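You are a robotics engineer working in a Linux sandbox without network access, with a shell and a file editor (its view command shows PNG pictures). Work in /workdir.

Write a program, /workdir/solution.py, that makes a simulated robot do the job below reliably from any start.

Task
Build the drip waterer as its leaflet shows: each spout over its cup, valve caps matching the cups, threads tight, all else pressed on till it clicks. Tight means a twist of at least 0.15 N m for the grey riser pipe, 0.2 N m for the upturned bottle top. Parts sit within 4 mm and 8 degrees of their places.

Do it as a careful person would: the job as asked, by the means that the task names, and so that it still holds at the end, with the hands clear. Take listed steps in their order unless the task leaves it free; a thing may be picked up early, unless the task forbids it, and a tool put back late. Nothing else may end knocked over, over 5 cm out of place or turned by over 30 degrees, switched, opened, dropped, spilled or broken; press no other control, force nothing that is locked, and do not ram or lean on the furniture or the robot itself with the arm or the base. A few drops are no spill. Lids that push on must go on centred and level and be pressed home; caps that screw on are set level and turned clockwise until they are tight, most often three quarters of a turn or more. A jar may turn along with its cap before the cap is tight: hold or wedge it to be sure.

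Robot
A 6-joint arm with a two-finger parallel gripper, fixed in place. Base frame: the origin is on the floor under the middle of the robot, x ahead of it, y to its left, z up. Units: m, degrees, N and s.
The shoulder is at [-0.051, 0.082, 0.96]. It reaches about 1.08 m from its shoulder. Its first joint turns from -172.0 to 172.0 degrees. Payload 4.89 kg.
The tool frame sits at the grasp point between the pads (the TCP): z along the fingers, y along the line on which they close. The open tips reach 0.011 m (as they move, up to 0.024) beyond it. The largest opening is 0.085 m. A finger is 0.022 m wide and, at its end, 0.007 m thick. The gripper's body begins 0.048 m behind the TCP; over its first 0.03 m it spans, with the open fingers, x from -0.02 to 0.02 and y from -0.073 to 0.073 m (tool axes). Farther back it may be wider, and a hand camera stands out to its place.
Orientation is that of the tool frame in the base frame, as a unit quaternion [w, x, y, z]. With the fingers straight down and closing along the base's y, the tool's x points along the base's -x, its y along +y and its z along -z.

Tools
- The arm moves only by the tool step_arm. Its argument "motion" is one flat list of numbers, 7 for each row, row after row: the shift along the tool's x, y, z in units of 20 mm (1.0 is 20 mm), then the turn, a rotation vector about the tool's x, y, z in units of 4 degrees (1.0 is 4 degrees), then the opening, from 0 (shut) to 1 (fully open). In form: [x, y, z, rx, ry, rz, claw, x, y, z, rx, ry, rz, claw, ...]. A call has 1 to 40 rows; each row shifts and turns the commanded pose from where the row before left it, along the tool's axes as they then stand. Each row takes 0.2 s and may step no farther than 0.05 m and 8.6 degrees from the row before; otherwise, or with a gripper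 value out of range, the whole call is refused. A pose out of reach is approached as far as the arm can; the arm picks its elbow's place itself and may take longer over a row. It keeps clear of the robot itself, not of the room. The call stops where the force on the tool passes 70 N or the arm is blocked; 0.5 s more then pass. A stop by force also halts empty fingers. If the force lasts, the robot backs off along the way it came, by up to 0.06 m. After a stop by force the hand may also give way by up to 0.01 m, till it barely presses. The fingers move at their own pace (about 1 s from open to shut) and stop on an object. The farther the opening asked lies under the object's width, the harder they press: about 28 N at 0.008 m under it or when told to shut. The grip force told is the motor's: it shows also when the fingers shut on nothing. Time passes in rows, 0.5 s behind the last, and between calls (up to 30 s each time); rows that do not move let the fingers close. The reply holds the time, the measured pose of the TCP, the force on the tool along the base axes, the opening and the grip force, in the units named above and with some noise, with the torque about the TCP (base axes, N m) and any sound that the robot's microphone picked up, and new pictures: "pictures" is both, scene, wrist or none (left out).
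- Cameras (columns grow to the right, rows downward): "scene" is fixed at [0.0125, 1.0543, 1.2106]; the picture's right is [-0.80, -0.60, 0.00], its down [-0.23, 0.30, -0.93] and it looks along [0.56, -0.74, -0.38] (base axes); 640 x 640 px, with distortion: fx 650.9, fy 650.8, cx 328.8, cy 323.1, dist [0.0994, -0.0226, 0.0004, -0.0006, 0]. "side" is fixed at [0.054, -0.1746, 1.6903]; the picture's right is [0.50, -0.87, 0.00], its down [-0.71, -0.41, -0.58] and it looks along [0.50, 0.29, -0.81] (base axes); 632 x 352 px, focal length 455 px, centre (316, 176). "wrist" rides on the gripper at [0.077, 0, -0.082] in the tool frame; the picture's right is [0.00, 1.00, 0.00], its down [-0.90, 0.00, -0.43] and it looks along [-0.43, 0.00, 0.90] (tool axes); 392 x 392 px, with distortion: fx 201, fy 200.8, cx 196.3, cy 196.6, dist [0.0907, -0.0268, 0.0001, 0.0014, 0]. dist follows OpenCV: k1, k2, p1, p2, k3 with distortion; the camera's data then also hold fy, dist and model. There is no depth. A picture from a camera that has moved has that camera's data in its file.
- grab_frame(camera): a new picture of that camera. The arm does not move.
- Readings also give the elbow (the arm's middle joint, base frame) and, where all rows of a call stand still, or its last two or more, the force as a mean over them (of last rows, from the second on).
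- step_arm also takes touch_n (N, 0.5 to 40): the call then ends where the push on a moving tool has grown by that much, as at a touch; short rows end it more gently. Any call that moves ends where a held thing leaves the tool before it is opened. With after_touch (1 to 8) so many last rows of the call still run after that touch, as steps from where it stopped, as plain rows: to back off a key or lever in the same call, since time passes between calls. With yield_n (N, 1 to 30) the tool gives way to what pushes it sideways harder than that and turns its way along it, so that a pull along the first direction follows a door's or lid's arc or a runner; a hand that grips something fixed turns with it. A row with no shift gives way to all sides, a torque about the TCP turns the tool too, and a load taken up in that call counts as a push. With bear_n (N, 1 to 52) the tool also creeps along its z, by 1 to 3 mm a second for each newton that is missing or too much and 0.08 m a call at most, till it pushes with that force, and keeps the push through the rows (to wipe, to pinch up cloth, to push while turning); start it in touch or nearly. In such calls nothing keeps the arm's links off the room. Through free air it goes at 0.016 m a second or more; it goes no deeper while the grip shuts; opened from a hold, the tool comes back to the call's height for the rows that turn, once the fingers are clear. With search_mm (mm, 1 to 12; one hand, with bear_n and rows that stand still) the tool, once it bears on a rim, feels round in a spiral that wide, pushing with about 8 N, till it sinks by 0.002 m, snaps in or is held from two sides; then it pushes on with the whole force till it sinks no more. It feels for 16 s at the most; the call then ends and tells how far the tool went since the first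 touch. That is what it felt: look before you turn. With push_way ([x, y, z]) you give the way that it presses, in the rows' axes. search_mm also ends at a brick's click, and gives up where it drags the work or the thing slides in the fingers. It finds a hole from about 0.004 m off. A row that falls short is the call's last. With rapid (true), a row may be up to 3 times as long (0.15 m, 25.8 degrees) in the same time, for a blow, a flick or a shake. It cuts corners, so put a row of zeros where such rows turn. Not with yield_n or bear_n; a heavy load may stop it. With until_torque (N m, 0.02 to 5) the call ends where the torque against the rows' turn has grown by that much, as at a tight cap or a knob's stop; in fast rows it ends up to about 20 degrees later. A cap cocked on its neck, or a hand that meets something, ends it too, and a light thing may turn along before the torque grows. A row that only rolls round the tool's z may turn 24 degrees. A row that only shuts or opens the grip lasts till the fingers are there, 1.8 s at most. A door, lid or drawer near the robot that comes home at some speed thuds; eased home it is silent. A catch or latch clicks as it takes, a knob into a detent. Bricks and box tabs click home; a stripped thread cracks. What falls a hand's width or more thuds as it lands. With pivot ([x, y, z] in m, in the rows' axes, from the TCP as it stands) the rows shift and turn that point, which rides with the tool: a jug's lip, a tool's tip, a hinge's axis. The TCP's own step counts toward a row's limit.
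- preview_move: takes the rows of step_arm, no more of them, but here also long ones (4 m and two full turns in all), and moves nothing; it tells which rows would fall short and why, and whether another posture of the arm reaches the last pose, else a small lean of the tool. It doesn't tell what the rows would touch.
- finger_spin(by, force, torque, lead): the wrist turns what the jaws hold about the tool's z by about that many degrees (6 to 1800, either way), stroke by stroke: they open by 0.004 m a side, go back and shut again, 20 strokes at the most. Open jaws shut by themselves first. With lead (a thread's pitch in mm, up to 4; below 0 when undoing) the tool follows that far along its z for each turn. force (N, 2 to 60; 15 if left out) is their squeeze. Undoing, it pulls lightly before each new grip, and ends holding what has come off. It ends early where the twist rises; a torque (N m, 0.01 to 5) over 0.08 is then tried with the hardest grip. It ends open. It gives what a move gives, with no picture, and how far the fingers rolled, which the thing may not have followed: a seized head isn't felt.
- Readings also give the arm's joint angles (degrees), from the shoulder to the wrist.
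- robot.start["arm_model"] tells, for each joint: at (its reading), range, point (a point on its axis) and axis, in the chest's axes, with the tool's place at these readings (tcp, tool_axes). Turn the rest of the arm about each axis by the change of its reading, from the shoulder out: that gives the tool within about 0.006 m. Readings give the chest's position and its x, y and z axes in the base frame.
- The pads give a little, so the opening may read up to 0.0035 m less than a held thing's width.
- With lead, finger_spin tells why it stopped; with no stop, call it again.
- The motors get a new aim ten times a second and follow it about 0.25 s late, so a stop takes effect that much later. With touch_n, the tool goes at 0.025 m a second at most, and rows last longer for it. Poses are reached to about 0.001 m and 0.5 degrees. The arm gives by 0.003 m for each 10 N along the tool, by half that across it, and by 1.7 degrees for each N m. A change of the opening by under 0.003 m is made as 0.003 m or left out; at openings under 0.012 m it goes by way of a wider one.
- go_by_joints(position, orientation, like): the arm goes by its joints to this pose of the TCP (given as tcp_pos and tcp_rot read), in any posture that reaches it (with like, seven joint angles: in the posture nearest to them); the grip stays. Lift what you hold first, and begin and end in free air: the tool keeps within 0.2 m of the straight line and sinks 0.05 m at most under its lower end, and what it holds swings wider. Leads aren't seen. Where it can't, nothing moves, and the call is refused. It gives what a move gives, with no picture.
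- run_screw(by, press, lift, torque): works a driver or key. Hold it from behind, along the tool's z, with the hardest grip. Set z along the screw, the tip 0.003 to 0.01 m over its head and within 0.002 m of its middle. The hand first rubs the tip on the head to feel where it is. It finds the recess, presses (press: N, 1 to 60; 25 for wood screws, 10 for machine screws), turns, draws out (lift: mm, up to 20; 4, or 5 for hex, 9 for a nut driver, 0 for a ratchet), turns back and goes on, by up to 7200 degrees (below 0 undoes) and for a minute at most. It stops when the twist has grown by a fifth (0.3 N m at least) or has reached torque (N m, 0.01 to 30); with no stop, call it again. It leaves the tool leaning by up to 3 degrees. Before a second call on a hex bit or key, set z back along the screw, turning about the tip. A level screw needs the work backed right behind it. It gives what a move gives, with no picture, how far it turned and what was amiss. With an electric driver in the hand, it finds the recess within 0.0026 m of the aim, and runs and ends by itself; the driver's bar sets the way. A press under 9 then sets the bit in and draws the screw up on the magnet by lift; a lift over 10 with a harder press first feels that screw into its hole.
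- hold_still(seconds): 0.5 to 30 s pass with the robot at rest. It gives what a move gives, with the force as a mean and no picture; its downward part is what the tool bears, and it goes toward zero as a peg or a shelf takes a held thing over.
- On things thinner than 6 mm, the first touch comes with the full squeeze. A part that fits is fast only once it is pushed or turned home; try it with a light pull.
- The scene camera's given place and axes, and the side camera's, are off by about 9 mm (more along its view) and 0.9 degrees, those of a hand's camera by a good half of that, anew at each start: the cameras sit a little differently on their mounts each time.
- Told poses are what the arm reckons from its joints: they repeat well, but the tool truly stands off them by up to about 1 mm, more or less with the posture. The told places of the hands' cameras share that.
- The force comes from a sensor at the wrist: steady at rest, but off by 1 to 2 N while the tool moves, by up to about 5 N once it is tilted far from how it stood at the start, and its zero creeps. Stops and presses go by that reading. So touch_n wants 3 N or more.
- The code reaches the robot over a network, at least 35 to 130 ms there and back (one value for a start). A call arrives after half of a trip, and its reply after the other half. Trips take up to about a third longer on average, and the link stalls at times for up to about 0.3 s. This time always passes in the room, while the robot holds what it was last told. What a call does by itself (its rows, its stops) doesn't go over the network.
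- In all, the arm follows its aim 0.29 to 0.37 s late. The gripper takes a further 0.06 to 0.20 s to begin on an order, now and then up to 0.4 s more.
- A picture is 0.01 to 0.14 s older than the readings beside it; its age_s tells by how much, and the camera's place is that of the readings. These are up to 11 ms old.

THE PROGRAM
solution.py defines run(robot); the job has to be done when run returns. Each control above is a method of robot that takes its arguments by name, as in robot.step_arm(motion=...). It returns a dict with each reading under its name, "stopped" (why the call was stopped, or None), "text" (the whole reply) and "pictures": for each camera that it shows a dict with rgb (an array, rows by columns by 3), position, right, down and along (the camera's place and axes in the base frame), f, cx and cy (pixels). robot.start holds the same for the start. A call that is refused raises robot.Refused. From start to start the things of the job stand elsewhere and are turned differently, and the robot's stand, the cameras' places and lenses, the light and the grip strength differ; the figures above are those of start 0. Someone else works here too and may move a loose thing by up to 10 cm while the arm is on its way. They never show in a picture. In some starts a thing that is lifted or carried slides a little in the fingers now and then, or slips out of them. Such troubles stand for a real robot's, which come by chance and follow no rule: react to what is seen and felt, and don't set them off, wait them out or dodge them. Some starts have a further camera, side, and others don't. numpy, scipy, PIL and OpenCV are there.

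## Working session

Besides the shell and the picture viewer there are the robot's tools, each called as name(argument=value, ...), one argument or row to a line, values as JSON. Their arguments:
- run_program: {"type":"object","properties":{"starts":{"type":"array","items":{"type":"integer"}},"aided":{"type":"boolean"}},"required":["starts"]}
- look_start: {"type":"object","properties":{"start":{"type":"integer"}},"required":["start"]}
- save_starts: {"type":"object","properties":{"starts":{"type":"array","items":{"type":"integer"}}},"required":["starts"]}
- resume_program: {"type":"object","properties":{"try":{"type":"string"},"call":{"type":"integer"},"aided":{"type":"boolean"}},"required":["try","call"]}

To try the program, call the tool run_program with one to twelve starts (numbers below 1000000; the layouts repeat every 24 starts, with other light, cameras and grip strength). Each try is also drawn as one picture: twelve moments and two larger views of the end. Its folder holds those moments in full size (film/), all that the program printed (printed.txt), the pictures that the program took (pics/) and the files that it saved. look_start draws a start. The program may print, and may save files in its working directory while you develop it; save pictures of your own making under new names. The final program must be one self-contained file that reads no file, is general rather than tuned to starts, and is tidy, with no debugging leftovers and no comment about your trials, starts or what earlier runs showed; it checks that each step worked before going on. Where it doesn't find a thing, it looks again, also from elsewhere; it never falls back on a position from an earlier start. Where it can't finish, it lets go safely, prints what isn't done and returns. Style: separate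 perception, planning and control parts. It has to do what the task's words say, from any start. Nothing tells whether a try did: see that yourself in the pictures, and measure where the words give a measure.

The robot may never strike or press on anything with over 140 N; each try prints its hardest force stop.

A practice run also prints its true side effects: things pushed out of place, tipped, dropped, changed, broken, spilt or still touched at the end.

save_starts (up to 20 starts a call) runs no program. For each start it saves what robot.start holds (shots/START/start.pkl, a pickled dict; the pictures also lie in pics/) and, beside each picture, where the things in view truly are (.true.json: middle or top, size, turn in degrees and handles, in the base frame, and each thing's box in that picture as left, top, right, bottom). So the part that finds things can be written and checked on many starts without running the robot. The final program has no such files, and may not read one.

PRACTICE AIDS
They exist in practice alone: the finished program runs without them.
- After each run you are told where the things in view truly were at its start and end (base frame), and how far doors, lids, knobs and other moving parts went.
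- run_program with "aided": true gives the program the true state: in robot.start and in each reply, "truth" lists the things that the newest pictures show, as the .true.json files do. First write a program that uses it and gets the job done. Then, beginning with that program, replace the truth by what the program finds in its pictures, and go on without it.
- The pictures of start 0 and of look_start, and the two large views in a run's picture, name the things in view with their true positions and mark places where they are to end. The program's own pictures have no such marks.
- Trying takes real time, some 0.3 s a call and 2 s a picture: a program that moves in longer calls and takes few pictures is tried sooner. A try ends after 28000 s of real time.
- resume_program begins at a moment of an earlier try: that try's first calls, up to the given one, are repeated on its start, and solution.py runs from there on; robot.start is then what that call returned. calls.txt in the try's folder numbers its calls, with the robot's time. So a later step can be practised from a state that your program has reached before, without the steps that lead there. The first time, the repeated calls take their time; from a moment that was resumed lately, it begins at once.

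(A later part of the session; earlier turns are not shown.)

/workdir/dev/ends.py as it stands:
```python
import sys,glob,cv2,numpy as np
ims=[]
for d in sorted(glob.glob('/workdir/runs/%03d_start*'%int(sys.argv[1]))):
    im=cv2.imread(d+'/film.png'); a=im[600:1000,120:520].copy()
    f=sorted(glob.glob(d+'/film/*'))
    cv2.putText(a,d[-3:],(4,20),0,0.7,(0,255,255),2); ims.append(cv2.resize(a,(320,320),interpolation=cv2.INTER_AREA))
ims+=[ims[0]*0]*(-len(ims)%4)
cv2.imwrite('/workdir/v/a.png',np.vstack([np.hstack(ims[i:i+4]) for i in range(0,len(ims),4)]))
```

run_program(
  starts=[216,217,218,219,220,221,222,223,224,225,226,227],
)

```text
start 216: the program ran to its end; ended at 1289 s after 653 calls; force stops 0; side effects: none; picture: runs/051_start216/film.png
truly, at the start (base frame, m): slate waterer base middle [0.62, 0.204, 0.749], turned -92.0 degrees; red succulent cup middle [0.406, -0.097, 0.757], turned 76.0 degrees; orange strainer middle [0.645, 0.45, 0.74], turned -66.0 degrees; blue succulent cup middle [0.413, 0.014, 0.757], turned -83.0 degrees; white succulent cup middle [0.418, 0.495, 0.757], turned -23.0 degrees; yellow succulent cup middle [0.529, 0.538, 0.757], turned -82.0 degrees; blue valve cap middle [0.5, 0.162, 0.73], turned -142.0 degrees; yellow valve cap middle [0.359, 0.239, 0.73], turned -57.0 degrees; copper spout middle [0.619, -0.139, 0.787], turned 160.0 degrees; copper spout middle [0.562, -0.119, 0.787], turned 160.0 degrees; copper spout middle [0.675, -0.16, 0.787], turned 160.0 degrees; white valve cap middle [0.458, 0.239, 0.73], turned 160.0 degrees; copper spout middle [0.732, -0.18, 0.787], turned 160.0 degrees; black drain cap middle [0.4, 0.162, 0.73], turned -84.0 degrees; grey riser pipe middle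 [0.465, 0.345, 0.735], turned -44.0 degrees; red valve cap middle [0.422, 0.088, 0.73], turned 96.0 degrees
truly, at the end (base frame, m): slate waterer base middle [0.621, 0.204, 0.749], turned -92.0 degrees; red succulent cup middle [0.575, 0.297, 0.775], turned -152.0 degrees; orange strainer middle [0.683, 0.367, 0.87], turned -98.0 degrees; blue succulent cup middle [0.569, 0.147, 0.775], turned -151.0 degrees; white succulent cup middle [0.566, 0.073, 0.775], turned -154.0 degrees; yellow succulent cup middle [0.572, 0.221, 0.775], turned -152.0 degrees; blue valve cap middle [0.674, 0.147, 0.775], turned -159.0 degrees; yellow valve cap middle [0.677, 0.222, 0.775], turned -57.0 degrees; copper spout middle [0.608, 0.15, 0.82], turned -93.0 degrees; copper spout middle [0.605, 0.075, 0.82], turned -92.0 degrees; copper spout middle [0.611, 0.224, 0.82], turned -90.0 degrees; white valve cap middle [0.671, 0.072, 0.775], turned 136.0 degrees; copper spout middle [0.614, 0.299, 0.82], turned -92.0 degrees; black drain cap middle [0.669, 0.024, 0.774], turned -87.0 degrees; grey riser pipe middle [0.683, 0.367, 0.819], turned -171.0 degrees; red valve cap middle [0.68, 0.297, 0.775], turned 109.0 degrees
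The waterer is built.

start 217: the program ran to its end; ended at 1325 s after 670 calls; force stops 0; side effects: none; picture: runs/051_start217/film.png
truly, at the start (base frame, m): slate waterer base middle [0.651, 0.246, 0.749], turned -91.0 degrees; red succulent cup middle [0.522, -0.132, 0.757], turned -153.0 degrees; orange strainer middle [0.429, 0.573, 0.74], turned 70.0 degrees; blue succulent cup middle [0.449, 0.191, 0.757], turned 63.0 degrees; white succulent cup middle [0.466, 0.458, 0.757], turned -97.0 degrees; yellow succulent cup middle [0.512, 0.581, 0.757], turned -143.0 degrees; blue valve cap middle [0.441, 0.681, 0.73], turned 64.0 degrees; yellow valve cap middle [0.852, 0.271, 0.73], turned -131.0 degrees; copper spout middle [0.727, -0.105, 0.787], turned 148.0 degrees; copper spout middle [0.676, -0.073, 0.787], turned 148.0 degrees; copper spout middle [0.777, -0.137, 0.787], turned 148.0 degrees; white valve cap middle [0.462, 0.291, 0.73], turned -9.0 degrees; copper spout middle [0.828, -0.169, 0.787], turned 148.0 degrees; black drain cap middle [0.814, 0.192, 0.73], turned 52.0 degrees; grey riser pipe middle [0.593, 0.544, 0.735], turned 68.0 degrees; red valve cap middle [0.781, 0.254, 0.73], turned -118.0 degrees
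truly, at the end (base frame, m): slate waterer base middle [0.652, 0.246, 0.749], turned -91.0 degrees; red succulent cup middle [0.603, 0.338, 0.775], turned -151.0 degrees; orange strainer middle [0.71, 0.411, 0.87], turned 52.0 degrees; blue succulent cup middle [0.601, 0.188, 0.775], turned -150.0 degrees; white succulent cup middle [0.599, 0.113, 0.775], turned -150.0 degrees; yellow succulent cup middle [0.604, 0.263, 0.775], turned -150.0 degrees; blue valve cap middle [0.707, 0.19, 0.775], turned 13.0 degrees; yellow valve cap middle [0.708, 0.265, 0.775], turned -120.0 degrees; copper spout middle [0.64, 0.191, 0.82], turned -90.0 degrees; copper spout middle [0.638, 0.116, 0.82], turned -90.0 degrees; copper spout middle [0.641, 0.267, 0.82], turned -92.0 degrees; white valve cap middle [0.705, 0.115, 0.775], turned -34.0 degrees; copper spout middle [0.643, 0.341, 0.82], turned -91.0 degrees; black drain cap middle [0.704, 0.067, 0.774], turned 53.0 degrees; grey riser pipe middle [0.711, 0.41, 0.819], turned 147.0 degrees; red valve cap middle [0.709, 0.34, 0.775], turned -120.0 degrees
yellow valve cap: it is no longer where it was
The waterer is built.

start 218: the program ran to its end; ended at 1278 s after 649 calls; force stops 0; side effects: none; picture: runs/051_start218/film.png
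truly, at the start (base frame, m): slate waterer base middle [0.618, 0.296, 0.749], turned -83.0 degrees; red succulent cup middle [0.447, 0.191, 0.757], turned -38.0 degrees; orange strainer middle [0.502, 0.607, 0.728], turned -98.0 degrees; blue succulent cup middle [0.515, -0.005, 0.757], turned 77.0 degrees; white succulent cup middle [0.448, 0.535, 0.757], turned 58.0 degrees; yellow succulent cup middle [0.439, 0.369, 0.757], turned 142.0 degrees; blue valve cap middle [0.621, 0.709, 0.73], turned 19.0 degrees; yellow valve cap middle [0.413, 0.03, 0.73], turned 16.0 degrees; copper spout middle [0.699, -0.033, 0.787], turned 164.0 degrees; copper spout middle [0.642, -0.016, 0.787], turned 164.0 degrees; copper spout middle [0.757, -0.05, 0.787], turned 164.0 degrees; white valve cap middle [0.835, 0.296, 0.73], turned 113.0 degrees; copper spout middle [0.814, -0.067, 0.787], turned 164.0 degrees; black drain cap middle [0.418, 0.095, 0.73], turned 8.0 degrees; grey riser pipe middle [0.463, 0.701, 0.735], turned -86.0 degrees; red valve cap middle [0.764, 0.312, 0.73], turned -146.0 degrees
truly, at the end (base frame, m): slate waterer base middle [0.618, 0.296, 0.749], turned -83.0 degrees; red succulent cup middle [0.557, 0.38, 0.775], turned -144.0 degrees; orange strainer middle [0.652, 0.467, 0.87], turned -90.0 degrees; blue succulent cup middle [0.577, 0.23, 0.775], turned -141.0 degrees; white succulent cup middle [0.586, 0.156, 0.775], turned -143.0 degrees; yellow succulent cup middle [0.567, 0.305, 0.775], turned -140.0 degrees; blue valve cap middle [0.681, 0.249, 0.776], turned -31.0 degrees; yellow valve cap middle [0.671, 0.323, 0.775], turned 60.0 degrees; copper spout middle [0.615, 0.24, 0.82], turned -82.0 degrees; copper spout middle [0.624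, 0.166, 0.82], turned -83.0 degrees; copper spout middle [0.605, 0.314, 0.82], turned -82.0 degrees; white valve cap middle [0.691, 0.174, 0.775], turned 110.0 degrees; copper spout middle [0.595, 0.388, 0.82], turned -82.0 degrees; black drain cap middle [0.697, 0.127, 0.774], turned 28.0 degrees; grey riser pipe middle [0.652, 0.467, 0.819], turned -41.0 degrees; red valve cap middle [0.661, 0.397, 0.775], turned -135.0 degrees
blue cup: it is no longer where it was
The waterer is built.

start 219: the program ran to its end; ended at 1291 s after 665 calls; force stops 0; side effects: none; picture: runs/051_start219/film.png
truly, at the start (base frame, m): slate waterer base middle [0.478, 0.182, 0.749], turned -99.0 degrees; red succulent cup middle [0.274, 0.09, 0.757], turned 148.0 degrees; orange strainer middle [0.563, 0.423, 0.74], turned -29.0 degrees; blue succulent cup middle [0.337, -0.154, 0.757], turned -119.0 degrees; white succulent cup middle [0.299, 0.384, 0.757], turned 46.0 degrees; yellow succulent cup middle [0.485, 0.572, 0.757], turned -93.0 degrees; blue valve cap middle [0.262, 0.173, 0.73], turned 18.0 degrees; yellow valve cap middle [0.276, 0.263, 0.73], turned 123.0 degrees; copper spout middle [0.532, -0.142, 0.787], turned -175.0 degrees; copper spout middle [0.472, -0.147, 0.787], turned -175.0 degrees; copper spout middle [0.591, -0.136, 0.787], turned -175.0 degrees; white valve cap middle [0.32, -0.036, 0.73], turned -82.0 degrees; copper spout middle [0.651, -0.131, 0.787], turned -175.0 degrees; black drain cap middle [0.277, -0.073, 0.73], turned -93.0 degrees; grey riser pipe middle [0.433, 0.473, 0.735], turned 178.0 degrees; red valve cap middle [0.625, 0.179, 0.73], turned -15.0 degrees
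truly, at the end (base frame, m): slate waterer base middle [0.478, 0.183, 0.749], turned -99.0 degrees; red succulent cup middle [0.444, 0.28, 0.775], turned -159.0 degrees; orange strainer middle [0.559, 0.337, 0.87], turned -47.0 degrees; blue succulent cup middle [0.421, 0.132, 0.775], turned -162.0 degrees; white succulent cup middle [0.409, 0.058, 0.775], turned -160.0 degrees; yellow succulent cup middle [0.432, 0.206, 0.775], turned -159.0 degrees; blue valve cap middle [0.525, 0.12, 0.775], turned -30.0 degrees; yellow valve cap middle [0.537, 0.194, 0.775], turned 100.0 degrees; copper spout middle [0.459, 0.13, 0.82], turned -99.0 degrees; copper spout middle [0.448, 0.056, 0.82], turned -99.0 degrees; copper spout middle [0.471, 0.204, 0.82], turned -99.0 degrees; white valve cap middle [0.514, 0.046, 0.775], turned -57.0 degrees; copper spout middle [0.482, 0.278, 0.82], turned -99.0 degrees; black drain cap middle [0.507, -0.002, 0.774], turned -41.0 degrees; grey riser pipe middle [0.558, 0.337, 0.819], turned 59.0 degrees; red valve cap middle [0.548, 0.268, 0.775], turned 9.0 degrees
lid: the fingers did not get hold of it
The waterer is built.

start 220: the program ran to its end; ended at 1195 s after 617 calls; force stops 0; side effects: none; picture: runs/051_start220/film.png
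truly, at the start (base frame, m): slate waterer base middle [0.565, 0.172, 0.749], turned -91.0 degrees; red succulent cup middle [0.384, -0.074, 0.757], turned 145.0 degrees; orange strainer middle [0.591, 0.618, 0.74], turned -124.0 degrees; blue succulent cup middle [0.373, -0.209, 0.757], turned 94.0 degrees; white succulent cup middle [0.454, 0.448, 0.757], turned -6.0 degrees; yellow succulent cup middle [0.358, 0.534, 0.757], turned -177.0 degrees; blue valve cap middle [0.45, 0.308, 0.73], turned 25.0 degrees; yellow valve cap middle [0.754, 0.176, 0.73], turned -148.0 degrees; copper spout middle [0.56, -0.174, 0.787], turned 165.0 degrees; copper spout middle [0.502, -0.158, 0.787], turned 165.0 degrees; copper spout middle [0.618, -0.189, 0.787], turned 165.0 degrees; white valve cap middle [0.376, 0.242, 0.73], turned 111.0 degrees; copper spout middle [0.676, -0.205, 0.787], turned 165.0 degrees; black drain cap middle [0.388, 0.357, 0.73], turned 24.0 degrees; grey riser pipe middle [0.501, 0.516, 0.775], turned -59.0 degrees; red valve cap middle [0.433, 0.2, 0.73], turned -89.0 degrees
truly, at the end (base frame, m): slate waterer base middle [0.565, 0.172, 0.749], turned -91.0 degrees; red succulent cup middle [0.518, 0.263, 0.775], turned -150.0 degrees; orange strainer middle [0.625, 0.336, 0.87], turned -164.0 degrees; blue succulent cup middle [0.515, 0.113, 0.775], turned -151.0 degrees; white succulent cup middle [0.513, 0.039, 0.775], turned -152.0 degrees; yellow succulent cup middle [0.516, 0.188, 0.775], turned -150.0 degrees; blue valve cap middle [0.62, 0.116, 0.775], turned 11.0 degrees; yellow valve cap middle [0.622, 0.191, 0.775], turned -152.0 degrees; copper spout middle [0.553, 0.117, 0.82], turned -92.0 degrees; copper spout middle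 [0.552, 0.042, 0.82], turned -91.0 degrees; copper spout middle [0.555, 0.192, 0.82], turned -91.0 degrees; white valve cap middle [0.618, 0.041, 0.775], turned 75.0 degrees; copper spout middle [0.557, 0.267, 0.82], turned -91.0 degrees; black drain cap middle [0.617, -0.007, 0.774], turned -10.0 degrees; grey riser pipe middle [0.625, 0.336, 0.819], turned -90.0 degrees; red valve cap middle [0.623, 0.266, 0.775], turned -78.0 degrees
The waterer is built.

start 221: the program ran to its end; ended at 1583 s after 804 calls; force stops 0; side effects: none; picture: runs/051_start221/film.png
truly, at the start (base frame, m): slate waterer base middle [0.665, 0.255, 0.749], turned -87.0 degrees; red succulent cup middle [0.547, -0.015, 0.757], turned 21.0 degrees; orange strainer middle [0.673, 0.638, 0.745], turned -170.0 degrees; blue succulent cup middle [0.497, 0.135, 0.757], turned -40.0 degrees; white succulent cup middle [0.46, 0.302, 0.757], turned 63.0 degrees; yellow succulent cup middle [0.447, 0.593, 0.757], turned -126.0 degrees; blue valve cap middle [0.53, 0.416, 0.73], turned 48.0 degrees; yellow valve cap middle [0.486, 0.475, 0.73], turned -163.0 degrees; copper spout middle [0.762, -0.11, 0.787], turned 176.0 degrees; copper spout middle [0.702, -0.106, 0.787], turned 176.0 degrees; copper spout middle [0.822, -0.114, 0.787], turned 176.0 degrees; white valve cap middle [0.446, 0.406, 0.73], turned -20.0 degrees; copper spout middle [0.882, -0.118, 0.787], turned 176.0 degrees; black drain cap middle [0.539, 0.212, 0.73], turned -67.0 degrees; grey riser pipe middle [0.596, 0.571, 0.735], turned 62.0 degrees; red valve cap middle [0.537, 0.342, 0.73], turned -146.0 degrees
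truly, at the end (base frame, m): slate waterer base middle [0.665, 0.255, 0.749], turned -87.0 degrees; red succulent cup middle [0.612, 0.343, 0.775], turned -143.0 degrees; orange strainer middle [0.713, 0.422, 0.87], turned -156.0 degrees; blue succulent cup middle [0.619, 0.193, 0.775], turned -147.0 degrees; white succulent cup middle [0.622, 0.118, 0.775], turned -146.0 degrees; yellow succulent cup middle [0.614, 0.268, 0.775], turned -147.0 degrees; blue valve cap middle [0.724, 0.202, 0.775], turned 20.0 degrees; yellow valve cap middle [0.72, 0.277, 0.775], turned -175.0 degrees; copper spout middle [0.654, 0.275, 0.82], turned -89.0 degrees; copper spout middle [0.65, 0.349, 0.82], turned -87.0 degrees; copper spout middle [0.657, 0.199, 0.82], turned -88.0 degrees; white valve cap middle [0.727, 0.127, 0.775], turned -51.0 degrees; copper spout middle [0.66, 0.125, 0.82], turned -88.0 degrees; black drain cap middle [0.729, 0.079, 0.774], turned -77.0 degrees; grey riser pipe middle [0.714, 0.422, 0.819], turned -165.0 degrees; red valve cap middle [0.717, 0.352, 0.775], turned -101.0 degrees
blue cup: it is no longer where it was
white cup's spout: it slipped out of the fingers
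The waterer is built.

start 222: the program ran to its end; ended at 1346 s after 669 calls; force stops 0; side effects: none; picture: runs/051_start222/film.png
truly, at the start (base frame, m): slate waterer base middle [0.706, 0.287, 0.749], turned -91.0 degrees; red succulent cup middle [0.952, 0.109, 0.757], turned 7.0 degrees; orange strainer middle [0.592, 0.658, 0.74], turned -17.0 degrees; blue succulent cup middle [0.55, 0.246, 0.757], turned 120.0 degrees; white succulent cup middle [0.661, 0.561, 0.757], turned -11.0 degrees; yellow succulent cup middle [0.517, 0.629, 0.757], turned -80.0 degrees; blue valve cap middle [0.516, 0.151, 0.73], turned 16.0 degrees; yellow valve cap middle [0.545, 0.051, 0.73], turned -23.0 degrees; copper spout middle [0.692, -0.056, 0.787], turned 159.0 degrees; copper spout middle [0.636, -0.034, 0.787], turned 159.0 degrees; copper spout middle [0.748, -0.077, 0.787], turned 159.0 degrees; white valve cap middle [0.586, 0.603, 0.73], turned 50.0 degrees; copper spout middle [0.804, -0.099, 0.787], turned 159.0 degrees; black drain cap middle [0.838, 0.227, 0.73], turned -15.0 degrees; grey riser pipe middle [0.499, 0.388, 0.735], turned -38.0 degrees; red valve cap middle [0.588, 0.441, 0.73], turned 64.0 degrees
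truly, at the end (base frame, m): slate waterer base middle [0.705, 0.287, 0.749], turned -90.0 degrees; red succulent cup middle [0.656, 0.378, 0.775], turned -148.0 degrees; orange strainer middle [0.761, 0.452, 0.87], turned -31.0 degrees; blue succulent cup middle [0.655, 0.227, 0.775], turned -149.0 degrees; white succulent cup middle [0.654, 0.152, 0.775], turned -151.0 degrees; yellow succulent cup middle [0.655, 0.302, 0.775], turned -151.0 degrees; blue valve cap middle [0.761, 0.232, 0.775], turned 28.0 degrees; yellow valve cap middle [0.761, 0.307, 0.775], turned 6.0 degrees; copper spout middle [0.694, 0.232, 0.82], turned -89.0 degrees; copper spout middle [0.694, 0.158, 0.82], turned -91.0 degrees; copper spout middle [0.695, 0.306, 0.82], turned -88.0 degrees; white valve cap middle [0.761, 0.157, 0.775], turned 4.0 degrees; copper spout middle [0.695, 0.382, 0.82], turned -89.0 degrees; black drain cap middle [0.76, 0.109, 0.774], turned -38.0 degrees; grey riser pipe middle [0.762, 0.452, 0.819], turned 174.0 degrees; red valve cap middle [0.761, 0.382, 0.775], turned 47.0 degrees
The waterer is built.

start 223: the program ran to its end; ended at 1193 s after 621 calls; force stops 0; side effects: none; picture: runs/051_start223/film.png
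truly, at the start (base frame, m): slate waterer base middle [0.555, 0.25, 0.749], turned -90.0 degrees; red succulent cup middle [0.317, 0.05, 0.757], turned -80.0 degrees; orange strainer middle [0.476, 0.531, 0.74], turned 138.0 degrees; blue succulent cup middle [0.389, -0.126, 0.757], turned 25.0 degrees; white succulent cup middle [0.462, 0.601, 0.757], turned 1.0 degrees; yellow succulent cup middle [0.338, 0.47, 0.757], turned 172.0 degrees; blue valve cap middle [0.412, 0.39, 0.73], turned 173.0 degrees; yellow valve cap middle [0.424, 0.045, 0.73], turned -125.0 degrees; copper spout middle [0.582, -0.123, 0.787], turned -150.0 degrees; copper spout middle [0.53, -0.153, 0.787], turned -150.0 degrees; copper spout middle [0.635, -0.094, 0.787], turned -150.0 degrees; white valve cap middle [0.749, 0.288, 0.73], turned 64.0 degrees; copper spout middle [0.687, -0.064, 0.787], turned -150.0 degrees; black drain cap middle [0.395, 0.136, 0.73], turned 71.0 degrees; grey riser pipe middle [0.394, 0.279, 0.735], turned 164.0 degrees; red valve cap middle [0.418, 0.207, 0.73], turned -156.0 degrees
truly, at the end (base frame, m): slate waterer base middle [0.555, 0.25, 0.749], turned -90.0 degrees; red succulent cup middle [0.506, 0.341, 0.775], turned -151.0 degrees; orange strainer middle [0.613, 0.415, 0.87], turned 118.0 degrees; blue succulent cup middle [0.505, 0.19, 0.775], turned -149.0 degrees; white succulent cup middle [0.505, 0.115, 0.775], turned -149.0 degrees; yellow succulent cup middle [0.506, 0.265, 0.775], turned -150.0 degrees; blue valve cap middle [0.611, 0.195, 0.775], turned 139.0 degrees; yellow valve cap middle [0.612, 0.27, 0.775], turned -88.0 degrees; copper spout middle [0.545, 0.195, 0.82], turned -91.0 degrees; copper spout middle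 [0.544, 0.12, 0.82], turned -90.0 degrees; copper spout middle [0.545, 0.27, 0.82], turned -91.0 degrees; white valve cap middle [0.611, 0.12, 0.775], turned 1.0 degrees; copper spout middle [0.545, 0.345, 0.82], turned -90.0 degrees; black drain cap middle [0.611, 0.072, 0.774], turned 74.0 degrees; grey riser pipe middle [0.612, 0.415, 0.819], turned -42.0 degrees; red valve cap middle [0.612, 0.345, 0.775], turned -158.0 degrees
The waterer is built.

start 224: the program ran to its end; ended at 1373 s after 679 calls; force stops 0; side effects: none; picture: runs/051_start224/film.png
truly, at the start (base frame, m): slate waterer base middle [0.705, 0.25, 0.749], turned -90.0 degrees; red succulent cup middle [0.531, 0.177, 0.757], turned 41.0 degrees; orange strainer middle [0.547, 0.447, 0.74], turned 20.0 degrees; blue succulent cup middle [0.502, -0.07, 0.757], turned -89.0 degrees; white succulent cup middle [0.487, 0.529, 0.757], turned 171.0 degrees; yellow succulent cup middle [0.673, 0.656, 0.757], turned 130.0 degrees; blue valve cap middle [0.505, 0.392, 0.73], turned 131.0 degrees; yellow valve cap middle [0.516, 0.046, 0.73], turned 9.0 degrees; copper spout middle [0.806, -0.1, 0.787], turned 175.0 degrees; copper spout middle [0.746, -0.095, 0.787], turned 175.0 degrees; copper spout middle [0.866, -0.105, 0.787], turned 175.0 degrees; white valve cap middle [0.577, 0.25, 0.73], turned 84.0 degrees; copper spout middle [0.925, -0.111, 0.787], turned 175.0 degrees; black drain cap middle [0.589, 0.44, 0.73], turned 104.0 degrees; grey riser pipe middle [0.589, 0.552, 0.735], turned -88.0 degrees; red valve cap middle [0.903, 0.224, 0.73], turned 46.0 degrees
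truly, at the end (base frame, m): slate waterer base middle [0.704, 0.25, 0.749], turned -90.0 degrees; red succulent cup middle [0.654, 0.34, 0.775], turned -148.0 degrees; orange strainer middle [0.76, 0.415, 0.87], turned 180.0 degrees; blue succulent cup middle [0.654, 0.189, 0.775], turned -150.0 degrees; white succulent cup middle [0.655, 0.116, 0.775], turned -150.0 degrees; yellow succulent cup middle [0.655, 0.266, 0.775], turned -148.0 degrees; blue valve cap middle [0.761, 0.195, 0.775], turned 99.0 degrees; yellow valve cap middle [0.76, 0.27, 0.775], turned 38.0 degrees; copper spout middle [0.694, 0.269, 0.82], turned -87.0 degrees; copper spout middle [0.694, 0.345, 0.82], turned -90.0 degrees; copper spout middle [0.694, 0.194, 0.82], turned -88.0 degrees; white valve cap middle [0.761, 0.12, 0.775], turned 69.0 degrees; copper spout middle [0.694, 0.12, 0.82], turned -90.0 degrees; black drain cap middle [0.761, 0.072, 0.774], turned 76.0 degrees; grey riser pipe middle [0.76, 0.415, 0.819], turned -89.0 degrees; red valve cap middle [0.76, 0.345, 0.775], turned 59.0 degrees
riser pipe: it slipped out of the fingers
The waterer is built.

start 225: the program ran to its end; ended at 1357 s after 681 calls; force stops 0; side effects: none; picture: runs/051_start225/film.png
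truly, at the start (base frame, m): slate waterer base middle [0.648, 0.169, 0.749], turned -92.0 degrees; red succulent cup middle [0.487, -0.084, 0.757], turned -81.0 degrees; orange strainer middle [0.56, 0.598, 0.74], turned -174.0 degrees; blue succulent cup middle [0.476, -0.194, 0.757], turned -115.0 degrees; white succulent cup middle [0.568, 0.491, 0.757], turned 126.0 degrees; yellow succulent cup middle [0.455, 0.559, 0.757], turned 80.0 degrees; blue valve cap middle [0.523, 0.409, 0.73], turned 176.0 degrees; yellow valve cap middle [0.821, 0.172, 0.73], turned 69.0 degrees; copper spout middle [0.692, -0.166, 0.787], turned -180.0 degrees; copper spout middle [0.632, -0.166, 0.787], turned -180.0 degrees; copper spout middle [0.752, -0.166, 0.787], turned -180.0 degrees; white valve cap middle [0.492, 0.267, 0.73], turned -8.0 degrees; copper spout middle [0.812, -0.165, 0.787], turned -180.0 degrees; black drain cap middle [0.405, 0.28, 0.73], turned -28.0 degrees; grey riser pipe middle [0.427, 0.343, 0.735], turned 8.0 degrees; red valve cap middle [0.479, 0.115, 0.73], turned 116.0 degrees
truly, at the end (base frame, m): slate waterer base middle [0.648, 0.169, 0.749], turned -92.0 degrees; red succulent cup middle [0.602, 0.262, 0.775], turned -154.0 degrees; orange strainer middle [0.711, 0.332, 0.87], turned 152.0 degrees; blue succulent cup middle [0.597, 0.112, 0.775], turned -153.0 degrees; white succulent cup middle [0.593, 0.036, 0.775], turned -151.0 degrees; yellow succulent cup middle [0.598, 0.186, 0.775], turned -153.0 degrees; blue valve cap middle [0.702, 0.112, 0.775], turned 144.0 degrees; yellow valve cap middle [0.705, 0.187, 0.775], turned 64.0 degrees; copper spout middle [0.635, 0.114, 0.82], turned -91.0 degrees; copper spout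 middle [0.632, 0.04, 0.82], turned -92.0 degrees; copper spout middle [0.638, 0.189, 0.82], turned -92.0 degrees; white valve cap middle [0.699, 0.037, 0.775], turned -31.0 degrees; copper spout middle [0.641, 0.264, 0.82], turned -92.0 degrees; black drain cap middle [0.697, -0.011, 0.774], turned -66.0 degrees; grey riser pipe middle [0.71, 0.332, 0.819], turned 162.0 degrees; red valve cap middle [0.708, 0.262, 0.775], turned 127.0 degrees
strainer: it slipped out of the fingers
The waterer is built.

start 226: the program ran to its end; ended at 1390 s after 745 calls; force stops 0; side effects: none; picture: runs/051_start226/film.png
truly, at the start (base frame, m): slate waterer base middle [0.583, 0.233, 0.749], turned -95.0 degrees; red succulent cup middle [0.407, 0.098, 0.757], turned 136.0 degrees; orange strainer middle [0.463, 0.397, 0.74], turned -78.0 degrees; blue succulent cup middle [0.447, -0.116, 0.757], turned 114.0 degrees; white succulent cup middle [0.406, 0.522, 0.757], turned 152.0 degrees; yellow succulent cup middle [0.458, 0.62, 0.757], turned -169.0 degrees; blue valve cap middle [0.362, 0.285, 0.73], turned -25.0 degrees; yellow valve cap middle [0.401, 0.331, 0.73], turned 149.0 degrees; copper spout middle [0.613, -0.112, 0.787], turned -172.0 degrees; copper spout middle [0.553, -0.12, 0.787], turned -172.0 degrees; copper spout middle [0.672, -0.104, 0.787], turned -172.0 degrees; white valve cap middle [0.745, 0.263, 0.73], turned 48.0 degrees; copper spout middle [0.732, -0.095, 0.787], turned -172.0 degrees; black drain cap middle [0.779, 0.116, 0.73], turned 46.0 degrees; grey riser pipe middle [0.664, 0.48, 0.735], turned -27.0 degrees; red valve cap middle [0.413, 0.194, 0.73], turned 14.0 degrees
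truly, at the end (base frame, m): slate waterer base middle [0.584, 0.233, 0.749], turned -95.0 degrees; red succulent cup middle [0.541, 0.328, 0.775], turned -157.0 degrees; orange strainer middle [0.655, 0.393, 0.87], turned -94.0 degrees; blue succulent cup middle [0.528, 0.178, 0.775], turned -153.0 degrees; white succulent cup middle [0.523, 0.104, 0.775], turned -154.0 degrees; yellow succulent cup middle [0.535, 0.253, 0.775], turned -154.0 degrees; blue valve cap middle [0.635, 0.174, 0.775], turned -33.0 degrees; yellow valve cap middle [0.642, 0.248, 0.776], turned 138.0 degrees; copper spout middle [0.568, 0.179, 0.82], turned -95.0 degrees; copper spout middle [0.562, 0.105, 0.82], turned -95.0 degrees; copper spout middle [0.575, 0.254, 0.82], turned -95.0 degrees; white valve cap middle [0.628, 0.099, 0.775], turned 24.0 degrees; copper spout middle [0.582, 0.329, 0.82], turned -95.0 degrees; black drain cap middle [0.624, 0.051, 0.774], turned 36.0 degrees; grey riser pipe middle [0.654, 0.393, 0.819], turned -178.0 degrees; red valve cap middle [0.648, 0.323, 0.775], turned 10.0 degrees
red cup: it is not to be seen in its place
The waterer is built.

start 227: the program ran to its end; ended at 1221 s after 642 calls; force stops 0; side effects: none; picture: runs/051_start227/film.png
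truly, at the start (base frame, m): slate waterer base middle [0.608, 0.197, 0.749], turned -91.0 degrees; red succulent cup middle [0.425, -0.087, 0.757], turned -178.0 degrees; orange strainer middle [0.358, 0.479, 0.74], turned -91.0 degrees; blue succulent cup middle [0.455, 0.09, 0.757], turned -88.0 degrees; white succulent cup middle [0.531, 0.479, 0.757], turned 10.0 degrees; yellow succulent cup middle [0.458, 0.238, 0.757], turned 64.0 degrees; blue valve cap middle [0.75, 0.155, 0.73], turned 160.0 degrees; yellow valve cap middle [0.355, 0.063, 0.73], turned -177.0 degrees; copper spout middle [0.574, -0.121, 0.787], turned 178.0 degrees; copper spout middle [0.514, -0.119, 0.787], turned 178.0 degrees; copper spout middle [0.634, -0.123, 0.787], turned 178.0 degrees; white valve cap middle [0.456, 0.022, 0.73], turned -75.0 degrees; copper spout middle [0.694, -0.125, 0.787], turned 178.0 degrees; black drain cap middle [0.793, 0.077, 0.73], turned 81.0 degrees; grey riser pipe middle [0.573, 0.584, 0.735], turned 95.0 degrees; red valve cap middle [0.438, 0.336, 0.73], turned -55.0 degrees
truly, at the end (base frame, m): slate waterer base middle [0.609, 0.197, 0.749], turned -91.0 degrees; red succulent cup middle [0.562, 0.289, 0.775], turned -153.0 degrees; orange strainer middle [0.669, 0.361, 0.87], turned -130.0 degrees; blue succulent cup middle [0.557, 0.138, 0.775], turned -153.0 degrees; white succulent cup middle [0.556, 0.063, 0.775], turned -149.0 degrees; yellow succulent cup middle [0.559, 0.213, 0.775], turned -149.0 degrees; blue valve cap middle [0.663, 0.141, 0.775], turned 159.0 degrees; yellow valve cap middle [0.665, 0.216, 0.775], turned -148.0 degrees; copper spout middle [0.597, 0.142, 0.82], turned -91.0 degrees; copper spout middle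 [0.595, 0.067, 0.82], turned -92.0 degrees; copper spout middle [0.599, 0.217, 0.82], turned -91.0 degrees; white valve cap middle [0.661, 0.066, 0.775], turned -65.0 degrees; copper spout middle [0.601, 0.292, 0.82], turned -91.0 degrees; black drain cap middle [0.66, 0.018, 0.774], turned 80.0 degrees; grey riser pipe middle [0.669, 0.361, 0.819], turned 174.0 degrees; red valve cap middle [0.667, 0.291, 0.776], turned -72.0 degrees
red valve cap: it is no longer where it was
The waterer is built.
```

```bash
cd /workdir && python dev/ends.py 051
```

```text
(no output)
```

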